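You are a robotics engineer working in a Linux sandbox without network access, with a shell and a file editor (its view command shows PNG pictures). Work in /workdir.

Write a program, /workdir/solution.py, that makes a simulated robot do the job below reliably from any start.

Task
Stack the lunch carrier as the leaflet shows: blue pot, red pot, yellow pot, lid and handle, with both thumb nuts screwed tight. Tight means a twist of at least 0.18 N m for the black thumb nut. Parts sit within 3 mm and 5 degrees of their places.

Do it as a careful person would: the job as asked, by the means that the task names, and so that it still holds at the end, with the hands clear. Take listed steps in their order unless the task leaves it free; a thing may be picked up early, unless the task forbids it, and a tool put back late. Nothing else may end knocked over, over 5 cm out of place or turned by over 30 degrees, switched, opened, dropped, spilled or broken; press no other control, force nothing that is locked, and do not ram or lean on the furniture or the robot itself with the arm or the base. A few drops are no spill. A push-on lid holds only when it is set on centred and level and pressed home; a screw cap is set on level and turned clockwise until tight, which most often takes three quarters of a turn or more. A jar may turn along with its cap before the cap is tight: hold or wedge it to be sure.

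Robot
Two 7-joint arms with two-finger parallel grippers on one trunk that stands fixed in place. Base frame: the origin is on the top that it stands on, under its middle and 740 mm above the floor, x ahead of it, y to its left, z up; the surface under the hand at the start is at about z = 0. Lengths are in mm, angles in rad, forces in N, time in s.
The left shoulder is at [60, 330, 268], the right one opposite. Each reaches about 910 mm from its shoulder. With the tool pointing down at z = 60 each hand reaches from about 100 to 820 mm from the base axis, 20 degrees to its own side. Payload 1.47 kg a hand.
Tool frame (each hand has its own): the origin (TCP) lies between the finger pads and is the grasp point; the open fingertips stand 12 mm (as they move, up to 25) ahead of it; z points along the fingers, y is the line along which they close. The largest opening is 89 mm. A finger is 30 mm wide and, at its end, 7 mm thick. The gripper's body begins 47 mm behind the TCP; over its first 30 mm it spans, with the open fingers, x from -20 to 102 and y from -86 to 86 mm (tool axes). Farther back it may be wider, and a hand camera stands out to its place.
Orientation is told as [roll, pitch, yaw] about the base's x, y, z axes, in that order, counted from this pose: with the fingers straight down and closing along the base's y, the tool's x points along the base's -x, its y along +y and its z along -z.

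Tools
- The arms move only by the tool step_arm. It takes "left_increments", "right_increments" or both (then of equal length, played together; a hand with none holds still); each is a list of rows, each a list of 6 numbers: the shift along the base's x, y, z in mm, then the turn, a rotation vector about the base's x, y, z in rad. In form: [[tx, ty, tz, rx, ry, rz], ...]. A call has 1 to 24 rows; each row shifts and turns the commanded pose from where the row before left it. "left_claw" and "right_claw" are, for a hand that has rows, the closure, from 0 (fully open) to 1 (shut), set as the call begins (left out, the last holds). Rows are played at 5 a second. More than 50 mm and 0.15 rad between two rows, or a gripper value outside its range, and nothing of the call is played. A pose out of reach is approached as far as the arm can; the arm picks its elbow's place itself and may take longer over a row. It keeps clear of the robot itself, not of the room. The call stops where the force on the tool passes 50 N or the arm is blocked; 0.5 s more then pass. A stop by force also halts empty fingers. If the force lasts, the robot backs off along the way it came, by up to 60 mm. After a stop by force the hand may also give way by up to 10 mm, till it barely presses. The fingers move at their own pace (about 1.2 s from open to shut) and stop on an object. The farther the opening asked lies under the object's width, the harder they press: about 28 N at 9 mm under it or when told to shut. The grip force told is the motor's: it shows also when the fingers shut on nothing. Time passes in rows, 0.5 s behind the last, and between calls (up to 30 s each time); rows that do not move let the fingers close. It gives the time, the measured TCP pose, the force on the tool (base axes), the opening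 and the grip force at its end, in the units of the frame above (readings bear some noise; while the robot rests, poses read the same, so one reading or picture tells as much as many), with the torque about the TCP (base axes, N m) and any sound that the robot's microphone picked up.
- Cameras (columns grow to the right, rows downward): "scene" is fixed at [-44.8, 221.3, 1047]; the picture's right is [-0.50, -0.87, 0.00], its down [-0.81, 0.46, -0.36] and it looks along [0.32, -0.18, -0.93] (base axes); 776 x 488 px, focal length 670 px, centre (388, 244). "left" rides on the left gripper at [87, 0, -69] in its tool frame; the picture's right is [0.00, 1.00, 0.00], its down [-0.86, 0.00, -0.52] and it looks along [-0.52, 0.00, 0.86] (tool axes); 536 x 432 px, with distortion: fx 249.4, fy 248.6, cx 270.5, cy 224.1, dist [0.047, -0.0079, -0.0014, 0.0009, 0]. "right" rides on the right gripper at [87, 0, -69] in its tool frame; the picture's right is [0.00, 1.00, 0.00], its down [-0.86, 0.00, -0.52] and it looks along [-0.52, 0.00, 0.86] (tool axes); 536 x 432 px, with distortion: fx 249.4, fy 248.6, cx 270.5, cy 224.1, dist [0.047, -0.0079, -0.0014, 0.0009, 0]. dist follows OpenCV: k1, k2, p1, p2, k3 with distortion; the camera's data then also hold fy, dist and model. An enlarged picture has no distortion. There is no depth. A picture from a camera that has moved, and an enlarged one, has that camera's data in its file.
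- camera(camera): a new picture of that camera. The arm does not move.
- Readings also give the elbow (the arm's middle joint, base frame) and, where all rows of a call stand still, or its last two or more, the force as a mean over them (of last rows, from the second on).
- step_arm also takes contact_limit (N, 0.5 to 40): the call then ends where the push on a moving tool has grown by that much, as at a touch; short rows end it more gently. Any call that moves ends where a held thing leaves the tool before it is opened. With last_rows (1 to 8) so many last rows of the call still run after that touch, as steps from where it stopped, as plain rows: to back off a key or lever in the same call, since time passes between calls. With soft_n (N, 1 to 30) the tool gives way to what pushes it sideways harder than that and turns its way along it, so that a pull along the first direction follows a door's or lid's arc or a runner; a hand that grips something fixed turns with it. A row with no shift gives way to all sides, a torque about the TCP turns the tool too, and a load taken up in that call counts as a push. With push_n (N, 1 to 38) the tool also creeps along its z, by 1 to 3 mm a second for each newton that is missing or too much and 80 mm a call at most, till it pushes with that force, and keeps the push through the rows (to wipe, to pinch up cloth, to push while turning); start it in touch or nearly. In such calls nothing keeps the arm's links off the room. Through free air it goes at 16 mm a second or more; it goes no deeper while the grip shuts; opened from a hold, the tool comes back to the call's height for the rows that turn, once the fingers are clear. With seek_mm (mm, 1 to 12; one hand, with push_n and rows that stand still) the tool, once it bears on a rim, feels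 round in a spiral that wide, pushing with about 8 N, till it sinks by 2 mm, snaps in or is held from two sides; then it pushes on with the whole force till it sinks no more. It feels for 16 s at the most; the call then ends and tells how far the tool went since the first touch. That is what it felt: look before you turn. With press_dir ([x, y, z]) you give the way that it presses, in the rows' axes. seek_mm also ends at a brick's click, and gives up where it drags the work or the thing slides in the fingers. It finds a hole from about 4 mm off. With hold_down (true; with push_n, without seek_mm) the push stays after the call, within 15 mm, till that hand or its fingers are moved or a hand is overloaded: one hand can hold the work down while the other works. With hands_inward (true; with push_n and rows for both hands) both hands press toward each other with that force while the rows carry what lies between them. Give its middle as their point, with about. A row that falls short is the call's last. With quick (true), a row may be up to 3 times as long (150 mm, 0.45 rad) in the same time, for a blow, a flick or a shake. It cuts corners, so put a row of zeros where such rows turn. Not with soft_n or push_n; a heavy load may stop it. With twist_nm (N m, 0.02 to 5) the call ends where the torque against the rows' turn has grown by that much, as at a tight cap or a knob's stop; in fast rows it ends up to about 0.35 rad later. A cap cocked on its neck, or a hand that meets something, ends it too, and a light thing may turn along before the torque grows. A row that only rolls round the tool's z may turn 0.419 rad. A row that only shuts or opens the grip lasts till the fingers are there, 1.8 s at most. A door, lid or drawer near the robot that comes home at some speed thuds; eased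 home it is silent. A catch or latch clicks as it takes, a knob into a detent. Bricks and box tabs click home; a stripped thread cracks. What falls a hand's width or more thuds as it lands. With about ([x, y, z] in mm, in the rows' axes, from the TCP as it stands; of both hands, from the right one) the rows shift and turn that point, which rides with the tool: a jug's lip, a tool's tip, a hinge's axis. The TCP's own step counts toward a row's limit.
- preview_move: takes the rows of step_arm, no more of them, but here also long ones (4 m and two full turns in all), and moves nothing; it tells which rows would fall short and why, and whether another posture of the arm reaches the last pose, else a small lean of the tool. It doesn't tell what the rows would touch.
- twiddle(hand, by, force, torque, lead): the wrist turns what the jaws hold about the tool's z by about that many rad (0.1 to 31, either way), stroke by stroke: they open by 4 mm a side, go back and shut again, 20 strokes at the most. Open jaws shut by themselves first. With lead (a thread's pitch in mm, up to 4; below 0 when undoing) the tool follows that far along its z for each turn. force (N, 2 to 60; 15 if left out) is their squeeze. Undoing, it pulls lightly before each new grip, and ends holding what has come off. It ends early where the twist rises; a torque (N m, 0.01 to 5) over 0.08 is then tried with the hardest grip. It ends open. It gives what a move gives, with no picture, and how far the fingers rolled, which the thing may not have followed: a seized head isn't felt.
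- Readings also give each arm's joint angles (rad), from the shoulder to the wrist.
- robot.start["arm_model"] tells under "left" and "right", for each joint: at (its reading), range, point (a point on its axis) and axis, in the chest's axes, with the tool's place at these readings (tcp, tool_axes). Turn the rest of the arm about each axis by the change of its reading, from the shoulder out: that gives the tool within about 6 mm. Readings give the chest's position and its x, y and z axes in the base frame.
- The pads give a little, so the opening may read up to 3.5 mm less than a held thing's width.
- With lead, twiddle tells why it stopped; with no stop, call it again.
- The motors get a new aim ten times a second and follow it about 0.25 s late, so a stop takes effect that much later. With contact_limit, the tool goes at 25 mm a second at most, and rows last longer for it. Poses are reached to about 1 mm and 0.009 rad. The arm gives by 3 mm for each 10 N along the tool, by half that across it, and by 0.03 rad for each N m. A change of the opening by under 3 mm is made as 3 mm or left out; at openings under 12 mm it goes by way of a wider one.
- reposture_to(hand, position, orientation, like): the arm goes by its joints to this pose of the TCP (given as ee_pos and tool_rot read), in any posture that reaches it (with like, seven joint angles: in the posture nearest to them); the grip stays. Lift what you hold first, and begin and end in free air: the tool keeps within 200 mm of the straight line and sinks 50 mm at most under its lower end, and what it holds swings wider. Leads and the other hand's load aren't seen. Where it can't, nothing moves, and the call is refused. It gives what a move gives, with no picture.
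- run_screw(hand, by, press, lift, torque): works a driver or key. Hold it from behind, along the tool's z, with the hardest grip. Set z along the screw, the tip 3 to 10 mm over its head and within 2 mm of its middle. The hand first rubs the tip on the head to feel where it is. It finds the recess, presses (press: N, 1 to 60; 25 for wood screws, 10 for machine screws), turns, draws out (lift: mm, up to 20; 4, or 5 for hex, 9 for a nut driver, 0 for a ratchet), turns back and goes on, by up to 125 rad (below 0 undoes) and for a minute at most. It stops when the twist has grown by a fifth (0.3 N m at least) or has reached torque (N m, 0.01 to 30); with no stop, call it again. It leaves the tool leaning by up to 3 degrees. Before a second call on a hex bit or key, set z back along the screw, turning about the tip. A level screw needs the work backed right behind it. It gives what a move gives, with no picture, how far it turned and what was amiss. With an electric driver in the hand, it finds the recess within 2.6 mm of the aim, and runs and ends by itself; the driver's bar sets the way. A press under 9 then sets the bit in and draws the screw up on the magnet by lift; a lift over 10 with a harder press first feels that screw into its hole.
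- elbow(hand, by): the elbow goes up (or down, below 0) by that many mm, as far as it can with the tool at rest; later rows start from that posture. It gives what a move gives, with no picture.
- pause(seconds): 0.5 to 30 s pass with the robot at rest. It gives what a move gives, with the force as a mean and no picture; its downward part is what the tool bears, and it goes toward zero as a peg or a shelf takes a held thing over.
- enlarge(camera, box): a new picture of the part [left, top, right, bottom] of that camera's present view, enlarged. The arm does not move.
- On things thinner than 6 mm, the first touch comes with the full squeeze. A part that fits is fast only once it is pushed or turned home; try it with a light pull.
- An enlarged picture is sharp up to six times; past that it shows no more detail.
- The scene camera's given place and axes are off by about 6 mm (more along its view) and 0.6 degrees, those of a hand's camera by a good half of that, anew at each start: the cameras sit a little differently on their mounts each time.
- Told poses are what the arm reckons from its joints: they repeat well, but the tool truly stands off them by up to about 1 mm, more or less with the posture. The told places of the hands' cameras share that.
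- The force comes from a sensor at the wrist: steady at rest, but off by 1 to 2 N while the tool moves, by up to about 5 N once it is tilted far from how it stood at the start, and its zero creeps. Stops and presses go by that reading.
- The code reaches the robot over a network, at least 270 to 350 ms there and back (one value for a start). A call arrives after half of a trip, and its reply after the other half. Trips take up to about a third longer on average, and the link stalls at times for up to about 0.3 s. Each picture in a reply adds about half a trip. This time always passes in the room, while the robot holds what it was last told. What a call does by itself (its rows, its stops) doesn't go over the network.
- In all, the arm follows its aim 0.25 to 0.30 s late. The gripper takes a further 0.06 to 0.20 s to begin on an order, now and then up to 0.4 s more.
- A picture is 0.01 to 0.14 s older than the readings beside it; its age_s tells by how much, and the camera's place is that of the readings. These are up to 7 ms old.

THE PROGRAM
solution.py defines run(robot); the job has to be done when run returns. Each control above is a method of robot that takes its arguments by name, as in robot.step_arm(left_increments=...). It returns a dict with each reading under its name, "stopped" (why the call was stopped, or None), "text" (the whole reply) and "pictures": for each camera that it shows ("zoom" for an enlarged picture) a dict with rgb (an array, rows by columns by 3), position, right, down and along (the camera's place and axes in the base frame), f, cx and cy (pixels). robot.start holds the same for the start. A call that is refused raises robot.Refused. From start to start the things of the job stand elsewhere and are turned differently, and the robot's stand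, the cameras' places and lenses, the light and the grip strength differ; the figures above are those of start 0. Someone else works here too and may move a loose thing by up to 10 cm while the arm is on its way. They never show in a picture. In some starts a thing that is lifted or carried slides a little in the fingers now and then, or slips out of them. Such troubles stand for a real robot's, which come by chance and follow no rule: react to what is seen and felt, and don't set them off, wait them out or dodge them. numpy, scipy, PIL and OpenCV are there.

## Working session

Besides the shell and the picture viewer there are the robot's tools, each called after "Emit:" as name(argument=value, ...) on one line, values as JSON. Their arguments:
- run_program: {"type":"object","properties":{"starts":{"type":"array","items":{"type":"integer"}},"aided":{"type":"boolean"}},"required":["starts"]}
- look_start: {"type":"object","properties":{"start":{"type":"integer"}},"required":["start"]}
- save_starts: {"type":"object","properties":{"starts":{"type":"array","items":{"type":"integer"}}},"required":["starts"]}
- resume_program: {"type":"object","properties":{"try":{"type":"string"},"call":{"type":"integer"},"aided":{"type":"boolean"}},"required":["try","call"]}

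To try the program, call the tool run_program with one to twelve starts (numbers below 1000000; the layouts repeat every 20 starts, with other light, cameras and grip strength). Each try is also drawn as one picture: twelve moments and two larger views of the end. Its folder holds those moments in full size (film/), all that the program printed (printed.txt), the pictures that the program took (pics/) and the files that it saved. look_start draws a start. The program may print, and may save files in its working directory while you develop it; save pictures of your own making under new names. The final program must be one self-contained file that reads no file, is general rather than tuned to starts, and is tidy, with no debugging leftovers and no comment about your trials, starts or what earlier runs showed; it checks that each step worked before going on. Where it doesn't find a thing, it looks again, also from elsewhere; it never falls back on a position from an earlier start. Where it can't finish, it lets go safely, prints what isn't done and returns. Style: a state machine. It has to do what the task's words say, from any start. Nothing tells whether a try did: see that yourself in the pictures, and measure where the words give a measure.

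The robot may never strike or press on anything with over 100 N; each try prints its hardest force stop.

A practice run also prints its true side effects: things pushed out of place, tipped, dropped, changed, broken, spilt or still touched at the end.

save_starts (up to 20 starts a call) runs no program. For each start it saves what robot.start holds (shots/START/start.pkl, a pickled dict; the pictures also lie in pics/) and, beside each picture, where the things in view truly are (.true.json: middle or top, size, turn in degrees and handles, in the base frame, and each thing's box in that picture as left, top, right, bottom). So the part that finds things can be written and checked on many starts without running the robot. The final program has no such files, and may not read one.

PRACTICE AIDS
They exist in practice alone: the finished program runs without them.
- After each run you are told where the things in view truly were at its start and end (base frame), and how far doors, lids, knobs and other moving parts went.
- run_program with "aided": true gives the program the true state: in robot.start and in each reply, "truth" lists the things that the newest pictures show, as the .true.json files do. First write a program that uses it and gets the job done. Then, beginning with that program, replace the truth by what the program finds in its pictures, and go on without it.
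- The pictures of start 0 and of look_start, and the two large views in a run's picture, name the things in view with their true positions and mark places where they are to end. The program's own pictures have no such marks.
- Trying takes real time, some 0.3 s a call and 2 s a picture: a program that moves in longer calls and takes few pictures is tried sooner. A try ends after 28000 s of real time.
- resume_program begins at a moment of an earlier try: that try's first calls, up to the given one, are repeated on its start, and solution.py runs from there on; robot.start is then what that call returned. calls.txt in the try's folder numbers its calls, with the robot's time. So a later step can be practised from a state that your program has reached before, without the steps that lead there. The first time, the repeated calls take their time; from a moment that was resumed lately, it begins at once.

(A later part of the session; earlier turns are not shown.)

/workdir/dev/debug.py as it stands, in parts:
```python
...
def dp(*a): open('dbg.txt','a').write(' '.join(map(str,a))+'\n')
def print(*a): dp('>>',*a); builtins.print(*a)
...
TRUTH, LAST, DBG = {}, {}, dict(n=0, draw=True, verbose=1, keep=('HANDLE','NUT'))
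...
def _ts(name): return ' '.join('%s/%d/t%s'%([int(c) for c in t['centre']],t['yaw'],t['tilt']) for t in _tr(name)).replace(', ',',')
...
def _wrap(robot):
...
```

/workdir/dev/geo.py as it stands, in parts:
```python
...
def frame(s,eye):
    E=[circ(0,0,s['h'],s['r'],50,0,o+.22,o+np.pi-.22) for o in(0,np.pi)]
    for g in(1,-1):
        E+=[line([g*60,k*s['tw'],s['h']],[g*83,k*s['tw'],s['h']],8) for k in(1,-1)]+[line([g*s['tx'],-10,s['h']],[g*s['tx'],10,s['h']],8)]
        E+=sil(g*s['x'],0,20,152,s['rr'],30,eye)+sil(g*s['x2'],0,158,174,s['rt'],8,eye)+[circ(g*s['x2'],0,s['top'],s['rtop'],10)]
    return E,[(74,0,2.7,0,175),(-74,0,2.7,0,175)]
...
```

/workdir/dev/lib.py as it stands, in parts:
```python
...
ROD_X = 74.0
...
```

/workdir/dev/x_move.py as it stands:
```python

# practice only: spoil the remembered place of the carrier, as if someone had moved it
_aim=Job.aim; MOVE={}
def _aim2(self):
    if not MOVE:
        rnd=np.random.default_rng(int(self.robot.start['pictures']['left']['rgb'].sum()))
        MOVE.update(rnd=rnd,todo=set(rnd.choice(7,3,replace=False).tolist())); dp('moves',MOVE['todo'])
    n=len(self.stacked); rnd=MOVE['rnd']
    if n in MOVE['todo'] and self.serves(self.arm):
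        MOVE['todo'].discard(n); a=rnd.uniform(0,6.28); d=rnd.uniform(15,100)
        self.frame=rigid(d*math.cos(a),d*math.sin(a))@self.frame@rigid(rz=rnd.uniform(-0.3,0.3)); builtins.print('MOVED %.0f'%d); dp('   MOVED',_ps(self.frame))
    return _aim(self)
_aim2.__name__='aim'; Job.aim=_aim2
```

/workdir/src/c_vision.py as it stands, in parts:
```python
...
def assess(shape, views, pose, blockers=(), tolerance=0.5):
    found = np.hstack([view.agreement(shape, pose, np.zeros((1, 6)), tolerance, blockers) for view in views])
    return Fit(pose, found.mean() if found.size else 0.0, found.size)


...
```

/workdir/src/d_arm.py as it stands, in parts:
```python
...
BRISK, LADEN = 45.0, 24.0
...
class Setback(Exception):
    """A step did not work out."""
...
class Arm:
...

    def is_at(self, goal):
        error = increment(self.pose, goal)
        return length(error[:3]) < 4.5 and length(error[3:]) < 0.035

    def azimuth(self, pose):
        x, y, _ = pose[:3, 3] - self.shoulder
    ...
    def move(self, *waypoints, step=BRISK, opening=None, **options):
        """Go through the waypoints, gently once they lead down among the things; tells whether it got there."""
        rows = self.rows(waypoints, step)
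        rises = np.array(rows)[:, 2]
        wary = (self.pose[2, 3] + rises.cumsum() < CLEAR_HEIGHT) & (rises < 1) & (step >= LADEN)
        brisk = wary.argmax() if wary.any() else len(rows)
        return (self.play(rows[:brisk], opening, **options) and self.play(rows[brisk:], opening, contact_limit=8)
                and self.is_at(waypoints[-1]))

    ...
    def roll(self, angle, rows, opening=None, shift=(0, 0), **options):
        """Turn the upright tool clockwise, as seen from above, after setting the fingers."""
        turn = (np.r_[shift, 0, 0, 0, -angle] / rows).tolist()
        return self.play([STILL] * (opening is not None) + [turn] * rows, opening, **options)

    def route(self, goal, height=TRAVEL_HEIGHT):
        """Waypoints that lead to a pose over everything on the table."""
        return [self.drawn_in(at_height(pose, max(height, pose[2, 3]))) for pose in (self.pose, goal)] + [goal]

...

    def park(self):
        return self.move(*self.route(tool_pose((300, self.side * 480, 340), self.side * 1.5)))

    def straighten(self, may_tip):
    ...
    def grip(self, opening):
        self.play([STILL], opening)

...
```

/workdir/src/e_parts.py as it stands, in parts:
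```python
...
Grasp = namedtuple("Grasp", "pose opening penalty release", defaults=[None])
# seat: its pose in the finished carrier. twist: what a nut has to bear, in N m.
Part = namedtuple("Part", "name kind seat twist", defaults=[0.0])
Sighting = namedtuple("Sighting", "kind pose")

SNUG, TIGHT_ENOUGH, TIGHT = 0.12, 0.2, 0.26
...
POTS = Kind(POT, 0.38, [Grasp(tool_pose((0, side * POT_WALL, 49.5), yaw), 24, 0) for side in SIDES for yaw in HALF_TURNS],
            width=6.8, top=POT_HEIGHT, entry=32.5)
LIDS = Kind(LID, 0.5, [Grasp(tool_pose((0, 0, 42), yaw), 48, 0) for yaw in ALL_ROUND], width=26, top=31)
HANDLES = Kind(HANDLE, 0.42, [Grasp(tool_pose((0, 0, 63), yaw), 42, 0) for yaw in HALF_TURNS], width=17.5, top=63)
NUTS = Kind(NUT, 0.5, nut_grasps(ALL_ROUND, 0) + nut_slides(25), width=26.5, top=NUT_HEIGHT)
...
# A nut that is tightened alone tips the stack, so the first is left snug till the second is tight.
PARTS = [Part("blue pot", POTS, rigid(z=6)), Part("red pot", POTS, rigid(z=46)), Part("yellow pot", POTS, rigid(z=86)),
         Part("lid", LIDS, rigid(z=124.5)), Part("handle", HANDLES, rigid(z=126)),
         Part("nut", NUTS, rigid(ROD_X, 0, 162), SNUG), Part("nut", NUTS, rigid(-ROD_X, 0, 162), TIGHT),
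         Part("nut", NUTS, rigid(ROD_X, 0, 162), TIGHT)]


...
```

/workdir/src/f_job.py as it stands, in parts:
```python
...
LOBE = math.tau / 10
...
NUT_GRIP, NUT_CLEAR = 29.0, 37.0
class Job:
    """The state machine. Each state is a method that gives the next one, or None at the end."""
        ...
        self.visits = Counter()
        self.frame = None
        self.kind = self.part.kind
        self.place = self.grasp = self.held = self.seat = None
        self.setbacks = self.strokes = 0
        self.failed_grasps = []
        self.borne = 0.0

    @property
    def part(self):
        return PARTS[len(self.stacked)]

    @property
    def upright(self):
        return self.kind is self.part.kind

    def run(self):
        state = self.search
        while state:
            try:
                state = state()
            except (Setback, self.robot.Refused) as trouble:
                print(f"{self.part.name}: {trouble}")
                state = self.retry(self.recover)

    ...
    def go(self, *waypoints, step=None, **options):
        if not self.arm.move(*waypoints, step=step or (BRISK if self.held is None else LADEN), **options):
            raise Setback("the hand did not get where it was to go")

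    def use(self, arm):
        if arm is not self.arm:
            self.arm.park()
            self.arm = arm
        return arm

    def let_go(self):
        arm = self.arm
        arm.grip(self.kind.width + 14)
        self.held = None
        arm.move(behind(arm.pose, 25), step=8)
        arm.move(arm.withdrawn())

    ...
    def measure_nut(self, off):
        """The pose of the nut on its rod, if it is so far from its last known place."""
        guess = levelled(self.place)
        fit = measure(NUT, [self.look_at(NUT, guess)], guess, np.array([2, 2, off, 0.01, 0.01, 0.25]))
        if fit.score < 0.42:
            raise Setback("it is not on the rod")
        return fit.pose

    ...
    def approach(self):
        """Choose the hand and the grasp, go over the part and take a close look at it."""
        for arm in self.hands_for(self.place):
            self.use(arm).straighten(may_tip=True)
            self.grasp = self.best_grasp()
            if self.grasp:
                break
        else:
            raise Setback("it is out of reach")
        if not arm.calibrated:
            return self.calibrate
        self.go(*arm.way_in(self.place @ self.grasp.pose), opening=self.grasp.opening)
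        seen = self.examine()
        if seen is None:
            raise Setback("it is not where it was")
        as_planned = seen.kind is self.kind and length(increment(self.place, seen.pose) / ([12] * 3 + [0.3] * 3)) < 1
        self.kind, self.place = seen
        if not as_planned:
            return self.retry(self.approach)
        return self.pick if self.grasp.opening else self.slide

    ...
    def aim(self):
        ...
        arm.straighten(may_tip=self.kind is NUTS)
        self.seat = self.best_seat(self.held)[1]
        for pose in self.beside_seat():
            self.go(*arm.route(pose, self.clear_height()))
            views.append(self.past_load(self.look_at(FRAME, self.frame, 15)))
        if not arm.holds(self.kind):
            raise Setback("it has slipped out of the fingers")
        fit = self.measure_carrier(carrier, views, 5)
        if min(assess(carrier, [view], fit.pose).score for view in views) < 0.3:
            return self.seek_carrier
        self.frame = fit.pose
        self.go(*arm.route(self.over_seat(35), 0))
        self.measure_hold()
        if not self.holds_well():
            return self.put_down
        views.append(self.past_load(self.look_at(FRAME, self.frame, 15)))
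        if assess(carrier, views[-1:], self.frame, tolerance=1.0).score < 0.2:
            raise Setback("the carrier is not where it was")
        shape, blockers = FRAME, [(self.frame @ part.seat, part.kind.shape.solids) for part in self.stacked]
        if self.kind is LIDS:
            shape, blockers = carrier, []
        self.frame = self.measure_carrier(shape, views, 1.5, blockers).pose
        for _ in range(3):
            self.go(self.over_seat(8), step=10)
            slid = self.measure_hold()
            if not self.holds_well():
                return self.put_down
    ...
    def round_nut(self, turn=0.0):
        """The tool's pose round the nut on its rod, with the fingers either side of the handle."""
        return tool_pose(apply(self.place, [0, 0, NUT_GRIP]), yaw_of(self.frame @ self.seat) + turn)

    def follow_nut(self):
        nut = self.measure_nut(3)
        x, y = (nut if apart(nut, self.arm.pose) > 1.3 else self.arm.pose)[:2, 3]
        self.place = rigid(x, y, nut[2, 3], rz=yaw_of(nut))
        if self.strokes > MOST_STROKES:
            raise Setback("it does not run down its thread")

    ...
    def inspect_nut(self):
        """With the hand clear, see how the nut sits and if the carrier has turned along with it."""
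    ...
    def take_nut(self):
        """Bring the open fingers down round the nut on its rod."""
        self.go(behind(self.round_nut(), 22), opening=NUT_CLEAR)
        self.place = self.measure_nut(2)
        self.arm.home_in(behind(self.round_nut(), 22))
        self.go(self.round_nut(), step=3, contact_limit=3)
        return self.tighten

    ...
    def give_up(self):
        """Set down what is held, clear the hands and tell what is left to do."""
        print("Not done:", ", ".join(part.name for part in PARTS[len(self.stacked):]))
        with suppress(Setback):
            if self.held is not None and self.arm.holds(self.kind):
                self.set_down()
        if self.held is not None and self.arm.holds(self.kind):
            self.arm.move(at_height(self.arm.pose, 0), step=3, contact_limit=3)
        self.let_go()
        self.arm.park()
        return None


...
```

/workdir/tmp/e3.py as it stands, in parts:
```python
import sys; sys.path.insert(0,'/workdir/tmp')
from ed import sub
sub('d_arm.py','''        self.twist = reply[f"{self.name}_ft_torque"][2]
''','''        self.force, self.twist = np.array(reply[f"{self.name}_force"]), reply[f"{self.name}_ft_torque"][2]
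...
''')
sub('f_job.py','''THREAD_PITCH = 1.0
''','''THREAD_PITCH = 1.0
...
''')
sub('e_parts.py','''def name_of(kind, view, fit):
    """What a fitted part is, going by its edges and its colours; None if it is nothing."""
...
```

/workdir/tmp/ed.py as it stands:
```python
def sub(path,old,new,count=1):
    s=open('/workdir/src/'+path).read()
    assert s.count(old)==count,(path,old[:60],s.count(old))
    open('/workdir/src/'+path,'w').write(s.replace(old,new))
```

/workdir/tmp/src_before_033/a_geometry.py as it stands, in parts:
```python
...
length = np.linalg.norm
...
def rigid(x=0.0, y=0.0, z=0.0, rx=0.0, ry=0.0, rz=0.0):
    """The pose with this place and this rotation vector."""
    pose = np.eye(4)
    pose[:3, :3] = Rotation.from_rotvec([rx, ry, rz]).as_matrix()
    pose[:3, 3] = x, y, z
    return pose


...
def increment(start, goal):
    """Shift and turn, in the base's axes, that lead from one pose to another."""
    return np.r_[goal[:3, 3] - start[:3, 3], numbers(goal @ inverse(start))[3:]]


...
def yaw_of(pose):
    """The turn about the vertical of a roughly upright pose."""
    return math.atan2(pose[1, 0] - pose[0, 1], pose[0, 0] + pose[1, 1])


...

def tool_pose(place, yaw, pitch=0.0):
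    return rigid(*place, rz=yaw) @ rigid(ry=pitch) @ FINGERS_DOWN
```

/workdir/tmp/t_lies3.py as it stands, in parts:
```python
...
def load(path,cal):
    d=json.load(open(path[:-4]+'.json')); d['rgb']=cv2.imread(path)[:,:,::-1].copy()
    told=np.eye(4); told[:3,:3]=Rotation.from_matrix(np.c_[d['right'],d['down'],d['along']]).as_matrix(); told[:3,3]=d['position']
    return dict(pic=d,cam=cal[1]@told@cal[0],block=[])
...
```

```bash
cd /workdir && cat > tmp/e4.py <<'E'
import sys; sys.path.insert(0,'/workdir/tmp')
from ed import sub
sub('f_job.py','''        if min(assess(carrier, [view], fit.pose).score for view in views) < 0.3:
            return self.seek_carrier
''','''        worst = min(assess(carrier, [view], fit.pose).score for view in views)
        if worst < 0.3 or not is_near(self.frame, fit.pose, 20, 0.12):
            return self.seek_carrier
''')
sub('f_job.py','''tolerance=1.0).score < 0.2:
            raise Setback("the carrier is not where it was")
''','''tolerance=1.0).score < 0.2:
            return self.seek_carrier
''')
sub('a_geometry.py','''def tool_pose(''','''def is_near(a, b, shift, turn):
    change = increment(a, b)
    return length(change[:3]) < shift and length(change[3:]) < turn


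def tool_pose(''')
sub('d_arm.py','''    def is_at(self, goal):
        error = increment(self.pose, goal)
        return length(error[:3]) < 4.5 and length(error[3:]) < 0.035

''','')
sub('d_arm.py','''and self.is_at(waypoints[-1]))''','''and is_near(self.pose, waypoints[-1], 4.5, 0.035))''')
sub('f_job.py','''length(increment(self.place, seen.pose) / ([12] * 3 + [0.3] * 3)) < 1''','''is_near(self.place, seen.pose, 12, 0.25)''')
sub('d_arm.py','''    def park(self):
        return self.move(*self.route(tool_pose((300, self.side * 480, 340), self.side * 1.5)))
''','''    def park(self, step=BRISK):
        return self.move(*self.route(tool_pose((300, self.side * 480, 340), self.side * 1.5)), step=step)
''')
sub('f_job.py','''    def run(self):
        state''','''    @property
    def pace(self):
        return BRISK if self.held is None else LADEN

    def run(self):
        state''')
sub('f_job.py','''step=step or (BRISK if self.held is None else LADEN), **options''','''step=step or self.pace, **options''')
sub('f_job.py','''            self.arm.park()
            self.arm = arm
''','''            self.arm.park(self.pace)
            self.arm = arm
''')
sub('e_parts.py','''# seat: its pose in the finished carrier. twist: what a nut has to bear, in N m.
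Part = namedtuple("Part", "name kind seat twist", defaults=[0.0])
''','''# seat: its pose in the finished carrier. twist: what a nut has to bear, in N m.
Part = namedtuple("Part", "task name kind seat twist", defaults=[0.0])
''')
sub('e_parts.py','''PARTS = [Part("blue pot", POTS, rigid(z=6)), Part("red pot", POTS, rigid(z=46)), Part("yellow pot", POTS, rigid(z=86)),
         Part("lid", LIDS, rigid(z=124.5)), Part("handle", HANDLES, rigid(z=126)),
         Part("nut", NUTS, rigid(ROD_X, 0, 162), SNUG), Part("nut", NUTS, rigid(-ROD_X, 0, 162), TIGHT),
         Part("nut", NUTS, rigid(ROD_X, 0, 162), TIGHT)]
''','''PARTS = [Part("stacking the blue pot", "blue pot", POTS, rigid(z=6)),
         Part("stacking the red pot", "red pot", POTS, rigid(z=46)),
         Part("stacking the yellow pot", "yellow pot", POTS, rigid(z=86)),
         Part("setting on the lid", "lid", LIDS, rigid(z=124.5)),
         Part("setting on the handle", "handle", HANDLES, rigid(z=126)),
         Part("screwing on the first nut", "nut", NUTS, rigid(ROD_X, 0, 162), SNUG),
         Part("screwing the second nut tight", "nut", NUTS, rigid(-ROD_X, 0, 162), TIGHT),
         Part("tightening the first nut", "nut", NUTS, rigid(ROD_X, 0, 162), TIGHT)]
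''')
sub('f_job.py','''", ".join(part.name for part in PARTS[len(self.stacked):]))''','''", ".join(part.task for part in PARTS[len(self.stacked):]))''')
E
python tmp/e4.py; cat > dev/x_verify.py <<'E'

# practice only: after the job, undo each nut slowly (second nut first) and log the twist against the angle
def run(robot):
    pickle.dump(robot.start,open('start.pkl','wb')); _wrap(robot); job=Job(robot); job.run()
    if len(job.stacked)<8: return
    DBG.update(verbose=0)
    for which in (6,7):
        job.stacked=PARTS[:7]; job.__class__.part=property(lambda s,w=which: PARTS[w]); job.kind=NUTS; job.borne=0
        job.inspect_nut(); job.take_nut(); arm=job.arm
        job.follow_nut(); swing=(yaw_of(job.place)-yaw_of(job.frame@job.seat))%LOBE
        job.go(job.round_nut(swing),step=3); y0=yaw_of(job.measure_nut(2)); t0=_ts('nut')+' '+_ts('frame')
        rest=arm.twist; arm.grip(0); tw=[arm.twist-rest]
        while len(tw)<14 and sorted([0]+tw)[-2]<0.2:
            arm.roll(0.015,2); tw.append(arm.twist-rest)
        arm.grip(NUT_CLEAR); y1=yaw_of(job.measure_nut(2))
        builtins.print('CHECK',which,'tw',' '.join('%d'%round(100*t) for t in tw),'| nut turned %.1f deg'%math.degrees((y0-y1+LOBE/2)%LOBE-LOBE/2))
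        dp(t0,'->',_ts('nut'),_ts('frame')); job.let_go()
    job.arm.park()
E
dev/build.sh dev/debug.py dev/x_move.py dev/x_verify.py
```

```text
(no output)
```

Emit:
run_program(starts=[73,74,75,77,78,79], aided=true)

```text
start 73: the program ran to its end; ended at 1341 s after 637 calls; force stops 0; side effects: none; picture: runs/038_start73/film.png
truly, at the start (base frame, mm): lunch carrier frame middle [351.0, 151.0, 88.0], turned -6.0 degrees; blue lunch pot middle [427.0, 403.0, 27.0], turned -85.0 degrees; red lunch pot middle [443.0, -85.0, 27.0], turned -90.0 degrees; yellow lunch pot middle [281.0, 391.0, 27.0], turned -85.0 degrees; white lunch pot lid middle [295.0, -57.0, 21.0], turned -90.0 degrees; carrying handle middle [390.0, -213.0, 41.0], turned 0.0 degrees; black thumb nut middle [154.0, -154.0, 8.0], turned -79.0 degrees; black thumb nut middle [77.0, -196.0, 8.0], turned -135.0 degrees; brown parts tray middle [370.0, -115.0, 9.0], turned -90.0 degrees; lunch carrier leaflet middle [635.0, 145.0, 133.0], turned -90.0 degrees; brown parts tray middle [354.0, 397.0, 7.0], turned -85.0 degrees
truly, at the end (base frame, mm): lunch carrier frame middle [353.0, 146.0, 88.0], turned -13.0 degrees; blue lunch pot middle [353.0, 146.0, 28.0], turned 167.0 degrees; red lunch pot middle [352.0, 147.0, 68.0], turned -12.0 degrees; yellow lunch pot middle [353.0, 146.0, 108.0], turned 167.0 degrees; white lunch pot lid middle [354.0, 146.0, 140.0], turned -90.0 degrees; carrying handle middle [353.0, 146.0, 162.0], turned 168.0 degrees; black thumb nut middle [425.0, 130.0, 170.0], turned -146.0 degrees; black thumb nut middle [280.0, 162.0, 169.0], turned -33.0 degrees; brown parts tray middle [354.0, 397.0, 7.0], turned -85.0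 degrees
MOVED 90
red pot: the carrier is not where it was
MOVED 62
handle: the carrier is not where it was
handle: the carrier is not where it was
MOVED 48
nut: the carrier is not where it was
The carrier is stacked and both nuts are tight.
CHECK 6 tw 2 24 31 | nut turned 1.4 deg
CHECK 7 tw -2 13 13 13 9 10 5 7 7 4 0 -7 -2 -1 | nut turned 0.0 deg

start 74: the program ran to its end; ended at 1266 s after 592 calls; force stops 0; side effects: none; picture: runs/038_start74/film.png
truly, at the start (base frame, mm): lunch carrier frame middle [273.0, 158.0, 88.0], turned -165.0 degrees; blue lunch pot middle [413.0, 433.0, 27.0], turned -95.0 degrees; red lunch pot middle [443.0, -85.0, 27.0], turned -90.0 degrees; yellow lunch pot middle [277.0, 437.0, 27.0], turned 84.0 degrees; white lunch pot lid middle [295.0, -57.0, 21.0], turned -90.0 degrees; carrying handle middle [390.0, -213.0, 41.0], turned 0.0 degrees; black thumb nut middle [162.0, -170.0, 8.0], turned -174.0 degrees; black thumb nut middle [315.0, -264.0, 8.0], turned -157.0 degrees; brown parts tray middle [370.0, -115.0, 9.0], turned -90.0 degrees; lunch carrier leaflet middle [635.0, 145.0, 133.0], turned -90.0 degrees; brown parts tray middle [340.0, 439.0, 7.0], turned -95.0 degrees
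truly, at the end (base frame, mm): lunch carrier frame middle [267.0, 162.0, 88.0], turned -177.0 degrees; blue lunch pot middle [267.0, 162.0, 28.0], turned 3.0 degrees; red lunch pot middle [267.0, 162.0, 68.0], turned -177.0 degrees; yellow lunch pot middle [267.0, 162.0, 108.0], turned -177.0 degrees; white lunch pot lid middle [265.0, 162.0, 140.0], turned -87.0 degrees; carrying handle middle [266.0, 162.0, 162.0], turned -177.0 degrees; black thumb nut middle [341.0, 166.0, 169.0], turned 101.0 degrees; black thumb nut middle [193.0, 157.0, 170.0], turned 120.0 degrees; brown parts tray middle [340.0, 439.0, 7.0], turned -95.0 degrees
MOVED 59
lid: the carrier is not where it was
MOVED 39
nut: the carrier is not where it was
MOVED 17
nut: the carrier is not where it was
The carrier is stacked and both nuts are tight.
CHECK 6 tw -7 0 0 18 14 30 38 | nut turned 0.4 deg
CHECK 7 tw 5 21 47 | nut turned 0.4 deg

start 75: the program ran to its end; ended at 1278 s after 594 calls; force stops 0; side effects: none; picture: runs/038_start75/film.png
truly, at the start (base frame, mm): lunch carrier frame middle [421.0, 153.0, 88.0], turned -53.0 degrees; blue lunch pot middle [431.0, 414.0, 27.0], turned -94.0 degrees; red lunch pot middle [443.0, -85.0, 27.0], turned -90.0 degrees; yellow lunch pot middle [275.0, 483.0, 27.0], turned 112.0 degrees; white lunch pot lid middle [295.0, -57.0, 21.0], turned -90.0 degrees; carrying handle middle [390.0, -213.0, 41.0], turned 0.0 degrees; black thumb nut middle [181.0, -230.0, 8.0], turned -162.0 degrees; black thumb nut middle [179.0, -112.0, 8.0], turned -168.0 degrees; lunch carrier leaflet middle [635.0, 145.0, 133.0], turned -90.0 degrees; brown parts tray middle [370.0, -115.0, 9.0], turned -90.0 degrees; brown parts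 tray middle [358.0, 419.0, 7.0], turned -94.0 degrees
truly, at the end (base frame, mm): lunch carrier frame middle [417.0, 148.0, 88.0], turned -62.0 degrees; blue lunch pot middle [418.0, 147.0, 28.0], turned -62.0 degrees; red lunch pot middle [416.0, 147.0, 68.0], turned -62.0 degrees; yellow lunch pot middle [418.0, 147.0, 108.0], turned 118.0 degrees; white lunch pot lid middle [418.0, 147.0, 140.0], turned -91.0 degrees; carrying handle middle [417.0, 148.0, 162.0], turned 118.0 degrees; black thumb nut middle [382.0, 213.0, 169.0], turned -132.0 degrees; black thumb nut middle [452.0, 83.0, 170.0], turned -152.0 degrees; brown parts tray middle [358.0, 419.0, 7.0], turned -94.0 degrees
MOVED 42
red pot: the carrier is not where it was
MOVED 18
nut: the fingers missed it
MOVED 34
nut: the carrier is not where it was
The carrier is stacked and both nuts are tight.
CHECK 6 tw 6 32 28 | nut turned 0.9 deg
CHECK 7 tw -2 -2 -5 7 20 28 31 | nut turned 0.3 deg

start 77: the program ran to its end; ended at 1283 s after 585 calls; force stops 0; side effects: none; picture: runs/038_start77/film.png
truly, at the start (base frame, mm): lunch carrier frame middle [406.0, 98.0, 88.0], turned -132.0 degrees; blue lunch pot middle [415.0, 382.0, 27.0], turned -91.0 degrees; red lunch pot middle [443.0, -135.0, 27.0], turned -90.0 degrees; yellow lunch pot middle [255.0, 455.0, 27.0], turned -4.0 degrees; white lunch pot lid middle [295.0, -107.0, 21.0], turned -90.0 degrees; carrying handle middle [390.0, -263.0, 41.0], turned 0.0 degrees; black thumb nut middle [192.0, -204.0, 8.0], turned -25.0 degrees; black thumb nut middle [265.0, -250.0, 13.0], turned 63.0 degrees; lunch carrier leaflet middle [633.0, 77.0, 133.0], turned -90.0 degrees; brown parts tray middle [370.0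, -165.0, 9.0], turned -90.0 degrees; brown parts tray middle [342.0, 384.0, 7.0], turned -91.0 degrees
truly, at the end (base frame, mm): lunch carrier frame middle [400.0, 101.0, 88.0], turned -139.0 degrees; blue lunch pot middle [400.0, 101.0, 28.0], turned -139.0 degrees; red lunch pot middle [401.0, 101.0, 68.0], turned -139.0 degrees; yellow lunch pot middle [400.0, 100.0, 108.0], turned 41.0 degrees; white lunch pot lid middle [401.0, 100.0, 140.0], turned -85.0 degrees; carrying handle middle [401.0, 101.0, 162.0], turned 41.0 degrees; black thumb nut middle [456.0, 150.0, 169.0], turned 159.0 degrees; black thumb nut middle [345.0, 52.0, 170.0], turned 0.0 degrees; brown parts tray middle [342.0, 386.0, 7.0], turned -91.0 degrees
MOVED 24
red pot: the carrier is not where it was
MOVED 71
yellow pot: the carrier is not where it was
MOVED 17
nut: the carrier is not where it was
The carrier is stacked and both nuts are tight.
CHECK 6 tw -10 -1 -4 12 17 11 29 39 | nut turned 0.7 deg
CHECK 7 tw -5 -1 -9 8 19 23 33 | nut turned 0.1 deg

start 78: the program ran to its end; ended at 1186 s after 565 calls; force stops 0; side effects: none; picture: runs/038_start78/film.png
truly, at the start (base frame, mm): lunch carrier frame middle [285.0, 118.0, 88.0], turned -4.0 degrees; blue lunch pot middle [415.0, 419.0, 27.0], turned -90.0 degrees; red lunch pot middle [443.0, -85.0, 27.0], turned -90.0 degrees; yellow lunch pot middle [269.0, 418.0, 27.0], turned -90.0 degrees; white lunch pot lid middle [295.0, -57.0, 21.0], turned -90.0 degrees; carrying handle middle [390.0, -213.0, 41.0], turned 0.0 degrees; black thumb nut middle [320.0, -155.0, 13.0], turned -90.0 degrees; black thumb nut middle [266.0, -206.0, 13.0], turned 33.0 degrees; brown parts tray middle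 [370.0, -115.0, 9.0], turned -90.0 degrees; lunch carrier leaflet middle [635.0, 145.0, 133.0], turned -90.0 degrees; brown parts tray middle [342.0, 419.0, 7.0], turned -90.0 degrees
truly, at the end (base frame, mm): lunch carrier frame middle [285.0, 117.0, 88.0], turned -3.0 degrees; blue lunch pot middle [285.0, 116.0, 28.0], turned -4.0 degrees; red lunch pot middle [286.0, 117.0, 68.0], turned -4.0 degrees; yellow lunch pot middle [285.0, 116.0, 108.0], turned 177.0 degrees; white lunch pot lid middle [285.0, 116.0, 140.0], turned -141.0 degrees; carrying handle middle [284.0, 117.0, 162.0], turned 176.0 degrees; black thumb nut middle [359.0, 112.0, 170.0], turned 166.0 degrees; black thumb nut middle [211.0, 121.0, 169.0], turned 81.0 degrees; brown parts tray middle [342.0, 419.0, 7.0], turned -90.0 degrees
MOVED 58
red pot: the carrier is not where it was
MOVED 23
yellow pot: the carrier is not where it was
MOVED 48
nut: the carrier is not where it was
The carrier is stacked and both nuts are tight.
CHECK 6 tw 0 12 13 11 8 6 5 6 4 1 2 -2 -3 -6 | nut turned -0.1 deg
CHECK 7 tw 6 33 42 | nut turned 1.2 deg

start 79: the program ran to its end; ended at 1319 s after 609 calls; force stops 0; side effects: none; picture: runs/038_start79/film.png
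truly, at the start (base frame, mm): lunch carrier frame middle [415.0, 151.0, 88.0], turned 176.0 degrees; blue lunch pot middle [428.0, 391.0, 27.0], turned -95.0 degrees; red lunch pot middle [443.0, -85.0, 27.0], turned -90.0 degrees; yellow lunch pot middle [283.0, 404.0, 27.0], turned -95.0 degrees; white lunch pot lid middle [295.0, -57.0, 21.0], turned -90.0 degrees; carrying handle middle [390.0, -213.0, 41.0], turned 0.0 degrees; black thumb nut middle [348.0, -164.0, 13.0], turned 47.0 degrees; black thumb nut middle [202.0, -169.0, 8.0], turned -104.0 degrees; lunch carrier leaflet middle [635.0, 145.0, 133.0], turned -90.0 degrees; brown parts tray middle [370.0, -115.0, 9.0], turned -90.0 degrees; brown parts tray middle [356.0, 397.0, 7.0], turned -95.0 degrees
truly, at the end (base frame, mm): lunch carrier frame middle [415.0, 150.0, 88.0], turned 175.0 degrees; blue lunch pot middle [415.0, 150.0, 28.0], turned 174.0 degrees; red lunch pot middle [415.0, 150.0, 68.0], turned -5.0 degrees; yellow lunch pot middle [416.0, 151.0, 108.0], turned 175.0 degrees; white lunch pot lid middle [416.0, 151.0, 140.0], turned -83.0 degrees; carrying handle middle [414.0, 150.0, 162.0], turned 175.0 degrees; black thumb nut middle [489.0, 143.0, 170.0], turned -77.0 degrees; black thumb nut middle [341.0, 156.0, 169.0], turned 37.0 degrees; brown parts tray middle [356.0, 397.0, 7.0], turned -95.0 degrees
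blue pot: the hand did not get where it was to go
MOVED 41
red pot: the carrier is not where it was
handle: the hand did not get where it was to go
MOVED 35
nut: the carrier is not where it was
MOVED 74
nut: the carrier is not where it was
nut: the carrier is not where it was
The carrier is stacked and both nuts are tight.
CHECK 6 tw -8 -7 -8 4 12 19 26 27 | nut turned 0.5 deg
CHECK 7 tw 1 34 31 | nut turned 0.1 deg
```

```bash
cd /workdir; grep -B5 -A3 'did not get' runs/038_start79/dbg.txt | cut -c1-170; for r in 038_start73 038_start74 038_start75 038_start77 037_start74 037_start76; do echo == $r; awk '/s (screw|tighten|inspect_nut|start_nut) /{st=$2} /^>> The carrier/{exit} /   tw/{ if(st=="tighten" || NF<11) print st,$0} /true frame/{ if(st=="inspect_nut" && s2!=NR) print "      ",$3}' runs/$r/dbg.txt | cut -c1-110; done
```

```text
   grasp left open 24 lean 0.00 yaw 1.49 
   m5 POT [428.9 390.8   7. ]/85.4/t0.1 sc 0.72 n 196  
   true frame [415,151,88]/176/t0 part [428,391,27]/-95/t0
56s pick blue pot 
   ! step_arm stopped in row 5 (left hand): the held thing left the tool;  [482.7, 386.0, 92.0] [-0.1, 0.0, -0.2] 0.0
>> blue pot: the hand did not get where it was to go
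65s recover blue pot 
69s search blue pot 
72s approach blue pot 
--
   grasp right open 42 lean 0.00 yaw -3.14 
   m44 HANDLE [ 390.4 -212.9    5.8]/0.0/t0.1 sc 0.60 n 213  [390,-213,41]/0/t0
   true frame [415,151,88]/176/t0 part [390,-213,41]/0/t0
457s pick handle 
   ! step_arm stopped in row 5 (right hand): the held thing left the tool; [391.7, -212.6, 104.6] [-0.1, -0.2, 0.0] 0.0
>> handle: the hand did not get where it was to go
466s recover handle 
   extra {'right hand out of reach, approached as far as the arm can': 'row 1'}
473s search handle 
== 038_start73
screw    tw 1 -7 1
tighten    tw 2 -1 9 7 2 11 12 17 15 17 3 1 2
       [349,151,88]/-7/t0
       [349,151,88]/-7/t0
       [349,151,88]/-7/t0
       [349,151,88]/-7/t0
       [349,151,88]/-7/t0
tighten    tw 2 7 5 13 20 25 25 23 26 1 3 0
       [350,150,88]/-8/t0
tighten    tw 1 5 28 28 24 29 2 0 1
       [350,150,88]/-8/t0
       [350,150,88]/-8/t0
tighten    tw 2 3 14 -1 35 29 29 3 1 3
       [353,146,88]/-13/t0
== 038_start74
screw    tw 1 -7 -1
tighten    tw 1 4 8 16 13 18 0 0 0
       [274,159,88]/-166/t0
       [274,159,88]/-166/t0
       [274,159,88]/-166/t0
       [274,159,88]/-166/t0
screw    tw 0 1 -1 6 0 8 0 -8 0
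tighten    tw -1 0 5 7 10 2 6 1 8 3 0
tighten    tw -1 3 -2 0 -3 9 6 10 13 16 14 32 0
tighten    tw -1 2 1 48 38 30 1 0 0
       [272,157,88]/-168/t0
       [272,157,88]/-168/t0
tighten    tw 0 -1 26 24 28 29 1 1 1
       [267,162,88]/-176/t0
== 038_start75
screw    tw 3 2 1
tighten    tw 2 0 1 19 17 20 3 2 3
       [417,154,88]/-54/t0
       [417,154,88]/-54/t0
       [417,154,88]/-54/t0
screw    tw -1 3 -1 -4 0 4 0 -5 0
tighten    tw -1 0 5 5 12 8 9 3 12 17 15 18 -1
tighten    tw -1 -2 -4 21 23 17 18 33 -1 -1 0
       [418,153,88]/-54/t0
tighten    tw -2 6 32 33 28 -1 -1 -1
       [418,154,88]/-55/t0
       [418,154,88]/-55/t0
tighten    tw -1 -2 0 47 24 29 26 -2 -2 -2
       [417,147,88]/-61/t0
== 038_start77
screw    tw 0 0 1
tighten    tw 1 -1 -1 20 17 15 -1 1 0
       [407,101,88]/-134/t0
       [407,101,88]/-134/t0
       [407,101,88]/-134/t0
       [407,101,88]/-134/t0
tighten    tw 0 -1 7 14 14 14 21 7 27 26 0 1 0
       [406,100,88]/-134/t0
tighten    tw 1 14 16 2 25 33 26 28 27 1 1 0
       [406,100,88]/-134/t0
       [406,100,88]/-134/t0
tighten    tw 1 -9 0 50 30 22 35 0 0 0
       [400,101,88]/-139/t0
== 037_start74
screw    tw 0 -3 0
tighten    tw -1 0 5 12 9 13 13 0 0 0
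       [274,159,88]/-166/t0
       [274,159,88]/-166/t0
       [274,159,88]/-166/t0
screw    tw 0 5 0 6 0 7 0
tighten    tw 0 -3 1 7 4 7 6 11 6 0
tighten    tw 0 3 6 6 8 8 14 4 0
tighten    tw 0 -6 9 5 11 4 15 3 9 10 0 0
tighten    tw 0 -1 2 -6 10 18 2 7 25 0
tighten    tw 0 -5 2 37 30 39 0 0 0
       [274,150,88]/-174/t0
       [274,150,88]/-174/t0
tighten    tw 1 7 50 46 42 1 1 1
       [274,150,88]/-175/t0
== 037_start76
screw    tw 0 -10 0
tighten    tw -1 -1 5 11 11 11 0 0 -1
       [289,116,88]/174/t0
       [289,116,88]/174/t0
       [289,116,88]/174/t0
tighten    tw -1 0 7 10 15 12 12 12 23 24 23 25 0 0 0
       [290,116,88]/174/t0
tighten    tw 0 7 16 -2 29 25 28 32 0 -1 -1
       [290,116,88]/174/t0
       [290,116,88]/174/t0
tighten    tw 0 0 29 28 24 19 8 24 22 28 -1 -1 0
       [292,111,88]/167/t0
```

```bash
cd /workdir && cat > tmp/lid.py <<'E'
import glob,re,pickle,numpy as np
out=[]
for d in sorted(glob.glob('/workdir/runs/0[23][0-9]_start*')):
    if int(d.split('/')[-1][:3]) not in (22,23,30,31,37,38): continue
    rows=[]
    for f in sorted(glob.glob(d+'/m*.pkl')):
        t=pickle.load(open(f,'rb')).get('truth')
        if not t: continue
        g=lambda k:[np.array(x['centre'],float) for x in t if k in x['name']]
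        fr,lid,y,h=g('frame'),g('lid'),g('yellow'),g('handle')
        if fr and lid and y and h and abs(lid[0][2]-140)<3: rows.append((f.split('/')[-1],lid[0]-fr[0],lid[0]-y[0],h[0][2]))
    if rows:
        a=[r for r in rows if r[3]>175] or rows; out.append((np.hypot(*a[0][1][:2]),np.hypot(*rows[-1][1][:2]),np.hypot(*a[0][2][:2]),np.hypot(*rows[-1][2][:2]),*a[0][1][:2]))
o=np.array(out); np.set_printoptions(precision=2,suppress=True,linewidth=200)
print(len(o),'mean',o.mean(0),'max',o.max(0)); print(np.sort(o[:,0])[-10:],np.sort(o[:,1])[-10:],np.sort(o[:,3])[-10:]); print([x for x in t if 'lid' in x['name']])
E
python tmp/lid.py
```

```text
48 mean [0.94 1.12 0.82 0.86 0.38 0.23] max [2.24 3.16 1.41 2.24 2.   2.  ]
[1.41 1.41 1.41 1.41 1.41 2.   2.24 2.24 2.24 2.24] [1.41 1.41 1.41 1.41 2.   2.   2.24 2.24 2.24 3.16] [1.41 1.41 1.41 1.41 1.41 1.41 1.41 2.   2.   2.24]
[{'name': 'white lunch pot lid', 'centre': [416.0, 151.0, 140.0], 'size': [112.0, 112.0, 32.0], 'yaw': -83.0, 'tilt': 0, 'foot_top_z': [124.0, 155.0]}]
```

```bash
cd /workdir && cat > tmp/lid2.py <<'E'
import glob,re,pickle,numpy as np
for d in sorted(glob.glob('/workdir/runs/0[23][0-9]_start*')):
    if int(d.split('/')[-1][:3]) not in (22,23,30,31,37,38): continue
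    rows=[]
    for f in sorted(glob.glob(d+'/m*.pkl'),key=lambda f:int(f.split('/m')[-1].split('_')[0])):
        t=pickle.load(open(f,'rb')).get('truth')
        if not t: continue
        g=lambda k:[np.array(x['centre'],float) for x in t if k in x['name']]
        fr,lid,y,h=g('frame'),g('lid'),g('yellow'),g('handle')
        if fr and lid and y and h and abs(lid[0][2]-140)<3: rows.append((f.split('/')[-1][1:-4],lid[0]-fr[0],y[0]-fr[0],h[0]-fr[0],h[0][2]))
    if rows and max(np.hypot(*r[1][:2]) for r in rows)>2.1:
        print(d[-11:],' '.join('%s:%d,%d/%d,%d'%(r[0][:5],*r[1][:2],*r[2][:2]) for r in rows[::max(1,len(rows)//9)]+rows[-1:]))
E
python tmp/lid2.py | cut -c1-220
```

```text
022_start42 041_H:-1,0/-1,0 047_H:-1,0/-1,0 051_N:-2,0/-1,0 057_N:-1,1/0,0 061_N:-1,0/-1,0 065_N:-2,1/-1,0 071_N:-2,1/-1,0 076_N:-2,1/-1,1 080_N:-1,2/-1,1 085_N:-1,0/-1,0 091_N:-1,0/-1,0 094_N:-1,1/-1,0
022_start44 041_H:2,1/1,0 047_H:2,1/1,0 052_N:2,1/1,0 057_N:1,0/1,0 061_N:2,0/1,0 066_N:2,1/1,0 072_N:2,1/1,0 076_N:2,1/0,1 080_N:1,0/1,0 086_N:1,0/1,0 088_N:2,0/1,0
022_start47 041_H:0,1/0,0 047_H:0,1/0,0 052_N:0,1/0,0 057_N:0,1/0,0 061_N:0,1/0,0 066_N:1,2/0,1 071_N:1,2/0,1 076_N:1,1/0,0 080_N:0,1/0,1 086_N:-1,1/0,1 090_N:0,1/0,1
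022_start49 041_H:1,1/0,0 048_H:1,1/0,0 054_N:1,1/0,0 060_N:1,2/0,0 065_N:1,1/0,0 071_N:1,2/1,0 078_N:2,2/1,0 083_N:1,2/1,0 089_N:1,2/1,0 095_N:0,2/0,0 103_N:1,3/0,1 103_N:1,3/0,1
023_start41 041_H:-1,0/0,0 050_N:-1,0/0,0 059_N:-1,0/0,0 067_N:-1,-1/0,-1 076_N:-2,-1/-1,0 083_N:-1,-1/0,0 091_N:0,-1/0,0 100_N:0,-1/0,0 109_N:0,-1/0,0 119_N:0,-1/0,0 125_N:0,-1/0,0
023_start49 041_H:1,0/1,-1 048_H:1,0/1,-1 054_N:1,0/1,-1 060_N:2,1/1,0 065_N:2,0/2,0 071_N:2,0/2,0 078_N:2,0/1,0 083_N:2,1/1,0 090_N:1,1/1,0 097_N:1,1/1,0 100_N:1,1/1,0
030_start20 044_H:1,2/1,1 050_H:1,2/1,1 098_N:1,2/0,1 108_N:0,2/0,1 113_N:1,1/0,0 200_N:1,2/0,1 207_N:1,2/0,1 212_N:1,2/0,1 218_N:1,2/0,1 225_N:1,1/0,0 227_N:1,2/0,1
030_start27 050_H:1,-1/1,-1 055_H:1,-1/1,-1 062_H:1,-1/1,-1 112_N:1,-1/1,-1 119_N:1,-1/0,-1 124_N:1,-1/1,-1 194_N:2,0/1,0 200_N:2,-1/1,-1 205_N:1,-1/1,-1 213_N:1,0/1,0 217_N:1,0/1,0
030_start30 043_H:2,1/1,0 049_H:2,1/1,0 075_N:2,1/1,0 102_N:1,1/1,0 106_N:1,1/1,0 110_N:1,1/0,0 233_N:1,1/0,0 238_N:1,2/1,1 242_N:1,1/1,1 247_N:2,1/1,0 253_N:1,1/1,0 256_N:1,1/1,0
031_start35 041_H:1,0/1,-1 046_H:1,0/1,-1 053_H:1,0/1,-1 115_N:1,0/1,-1 121_N:2,1/1,0 126_N:1,0/1,0 218_N:1,0/1,0 223_N:1,0/0,-1 229_N:1,0/1,-1 236_N:1,0/1,-1 239_N:1,0/1,-1
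037_start65 043_H:2,1/1,0 049_H:2,1/1,0 053_H:1,1/1,0 119_N:1,1/1,0 123_N:2,1/2,1 127_N:2,1/1,0 161_N:2,1/1,0 167_N:2,0/1,0 171_N:2,1/1,0 177_N:2,1/1,0 181_N:2,1/1,0
037_start72 043_H:0,0/0,-1 049_H:0,0/0,-1 081_N:0,0/0,-1 123_N:0,0/0,-1 127_N:0,0/0,0 131_N:1,0/1,0 165_N:2,1/1,1 200_N:2,1/1,1 204_N:1,1/1,1 208_N:1,1/0,0 214_N:0,1/0,0 217_N:1,1/0,1
037_start74 048_H:-1,0/-1,0 056_H:-1,0/-1,0 061_H:0,0/0,0 100_N:0,0/0,0 105_N:-1,-1/-1,-1 139_N:0,-1/0,-1 146_N:0,-1/0,-1 151_N:0,0/0,0 157_N:-1,2/-1,0 163_N:-1,2/-1,0
038_start75 043_H:1,0/1,-1 050_H:1,0/1,-1 118_N:1,0/1,-1 123_N:2,-1/1,-1 129_N:1,0/0,0 164_N:1,0/1,0 169_N:1,0/1,-1 175_N:2,0/1,-1 183_N:1,0/1,-1 189_N:1,-1/1,-2 195_N:1,-1/1,-1 195_N:1,-1/1,-1
038_start79 044_H:1,1/1,0 051_H:1,1/1,0 087_N:1,1/1,0 092_N:1,2/1,1 098_N:0,1/0,1 135_N:0,1/0,1 140_N:1,1/1,1 145_N:1,1/1,1 153_N:1,1/1,1 159_N:1,1/1,1 165_N:1,1/1,1 165_N:1,1/1,1
```

```bash
cd /workdir && awk '/s pick yellow/{f=1} f{print; n++} n>34{exit}' runs/030_start27/dbg.txt | cut -c1-170; echo; grep -h 'left the tool' runs/0[23]*/dbg.txt | awk '{print $(NF-4)}' | tr '\n' ' '; echo; for f in runs/0[23]*/dbg.txt; do awk -v f=$f '/^[0-9]+s /{st=$2" "$3} /left the tool/{print substr(f,6,11),st,$(NF-6),$(NF-5),$(NF-4)}' $f; done
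```

```text
247s pick yellow pot 
   m26 POT [274.2 397.7  36. ]/93.0/t4.5 sc 0.73 n 169  
   slid [ 0.7  3.6  5.1 -4.6 -0.   0.3] held [  0.2 -50.2  53.9] open 6.8
257s aim yellow pot 
   extra {'heard': 'thud'}
   ! step_arm stopped in row 8 (left hand): the held thing left the tool;  [324.1, 391.1, 331.3] [-0.2, 0.7, 0.2] 0.0
   true frame [312,148,88]/11/t0 part [383,401,27]/-89/t0
>> yellow pot: the hand did not get where it was to go
260s recover yellow pot 
264s inspect yellow pot 
   m27 POT [317.8 149.4  58.4]/-165.4/t10.3 sc 0.34 n 261  
   m28 POT [313.2 146.8  46.6]/-168.9/t0.5 sc 0.53 n 264  
   true frame [312,148,88]/11/t0 part [383,401,27]/-89/t0
268s search yellow pot 
279s approach yellow pot 
   extra {'left hand out of reach, approached as far as the arm can': 'row 1'}
   grasp left open 24 lean 0.00 yaw -1.55 
   m29 POT [383.2 400.5   5.1]/91.1/t0.1 sc 0.76 n 196  
   true frame [312,148,88]/11/t0 part [383,401,27]/-89/t0
300s pick yellow pot 
   ! step_arm stopped in row 5 (left hand): the held thing left the tool;  [329.3, 399.5, 86.4] [-0.6, 1.0, 0.2] 0.0
>> yellow pot: the hand did not get where it was to go
309s recover yellow pot 
314s inspect yellow pot 
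   m30 POT [305.7 152.6  64.1]/-169.0/t10.3 sc 0.32 n 266  
   m31 POT [313.2 146.8  46.6]/-168.8/t0.7 sc 0.53 n 264  
   true frame [312,148,88]/11/t0 part [383,400,27]/-89/t0
318s search yellow pot 
327s approach yellow pot 
   extra {'left hand out of reach, approached as far as the arm can': 'row 1'}
   grasp left open 24 lean 0.00 yaw 1.59 
   m32 POT [382.5 400.4   5. ]/90.9/t0.0 sc 0.74 n 198  
   true frame [312,148,88]/11/t0 part [383,400,27]/-89/t0
343s pick yellow pot 
   m33 POT [378.3 401.4  35.7]/91.2/t4.3 sc 0.73 n 167  

83.1] 67.5] 90.4] 249.4] 213.6] 250.4] 52.0] 103.9] 241.5] 81.9] 331.3] 86.4] 103.7] 191.3] 326.1] 92.0] 104.6] 
022_start55 pick lid [294.7, -57.1, 83.1]
023_start41 pick nut [343.2, -195.7, 67.5]
023_start43 pick blue [375.2, 356.7, 90.4]
023_start43 aim red [384.0, -132.9, 249.4]
023_start43 aim yellow [317.3, 115.5, 213.6]
023_start54 pick nut [274.1, -18.6, 250.4]
025_start41  [395.4, -252.0, 52.0]
030_start20 pick handle [370.6, -185.6, 103.9]
030_start22 aim blue [381.8, 468.2, 241.5]
030_start22 pick lid [295.0, -7.0, 81.9]
030_start27 aim yellow [324.1, 391.1, 331.3]
030_start27 pick yellow [329.3, 399.5, 86.4]
030_start27 pick handle [389.3, -214.2, 103.7]
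031_start24 aim handle [380.8, -210.6, 191.3]
037_start72 aim nut [303.4, -262.2, 326.1]
038_start79 pick blue [482.7, 386.0, 92.0]
038_start79 pick handle [391.7, -212.6, 104.6]
```

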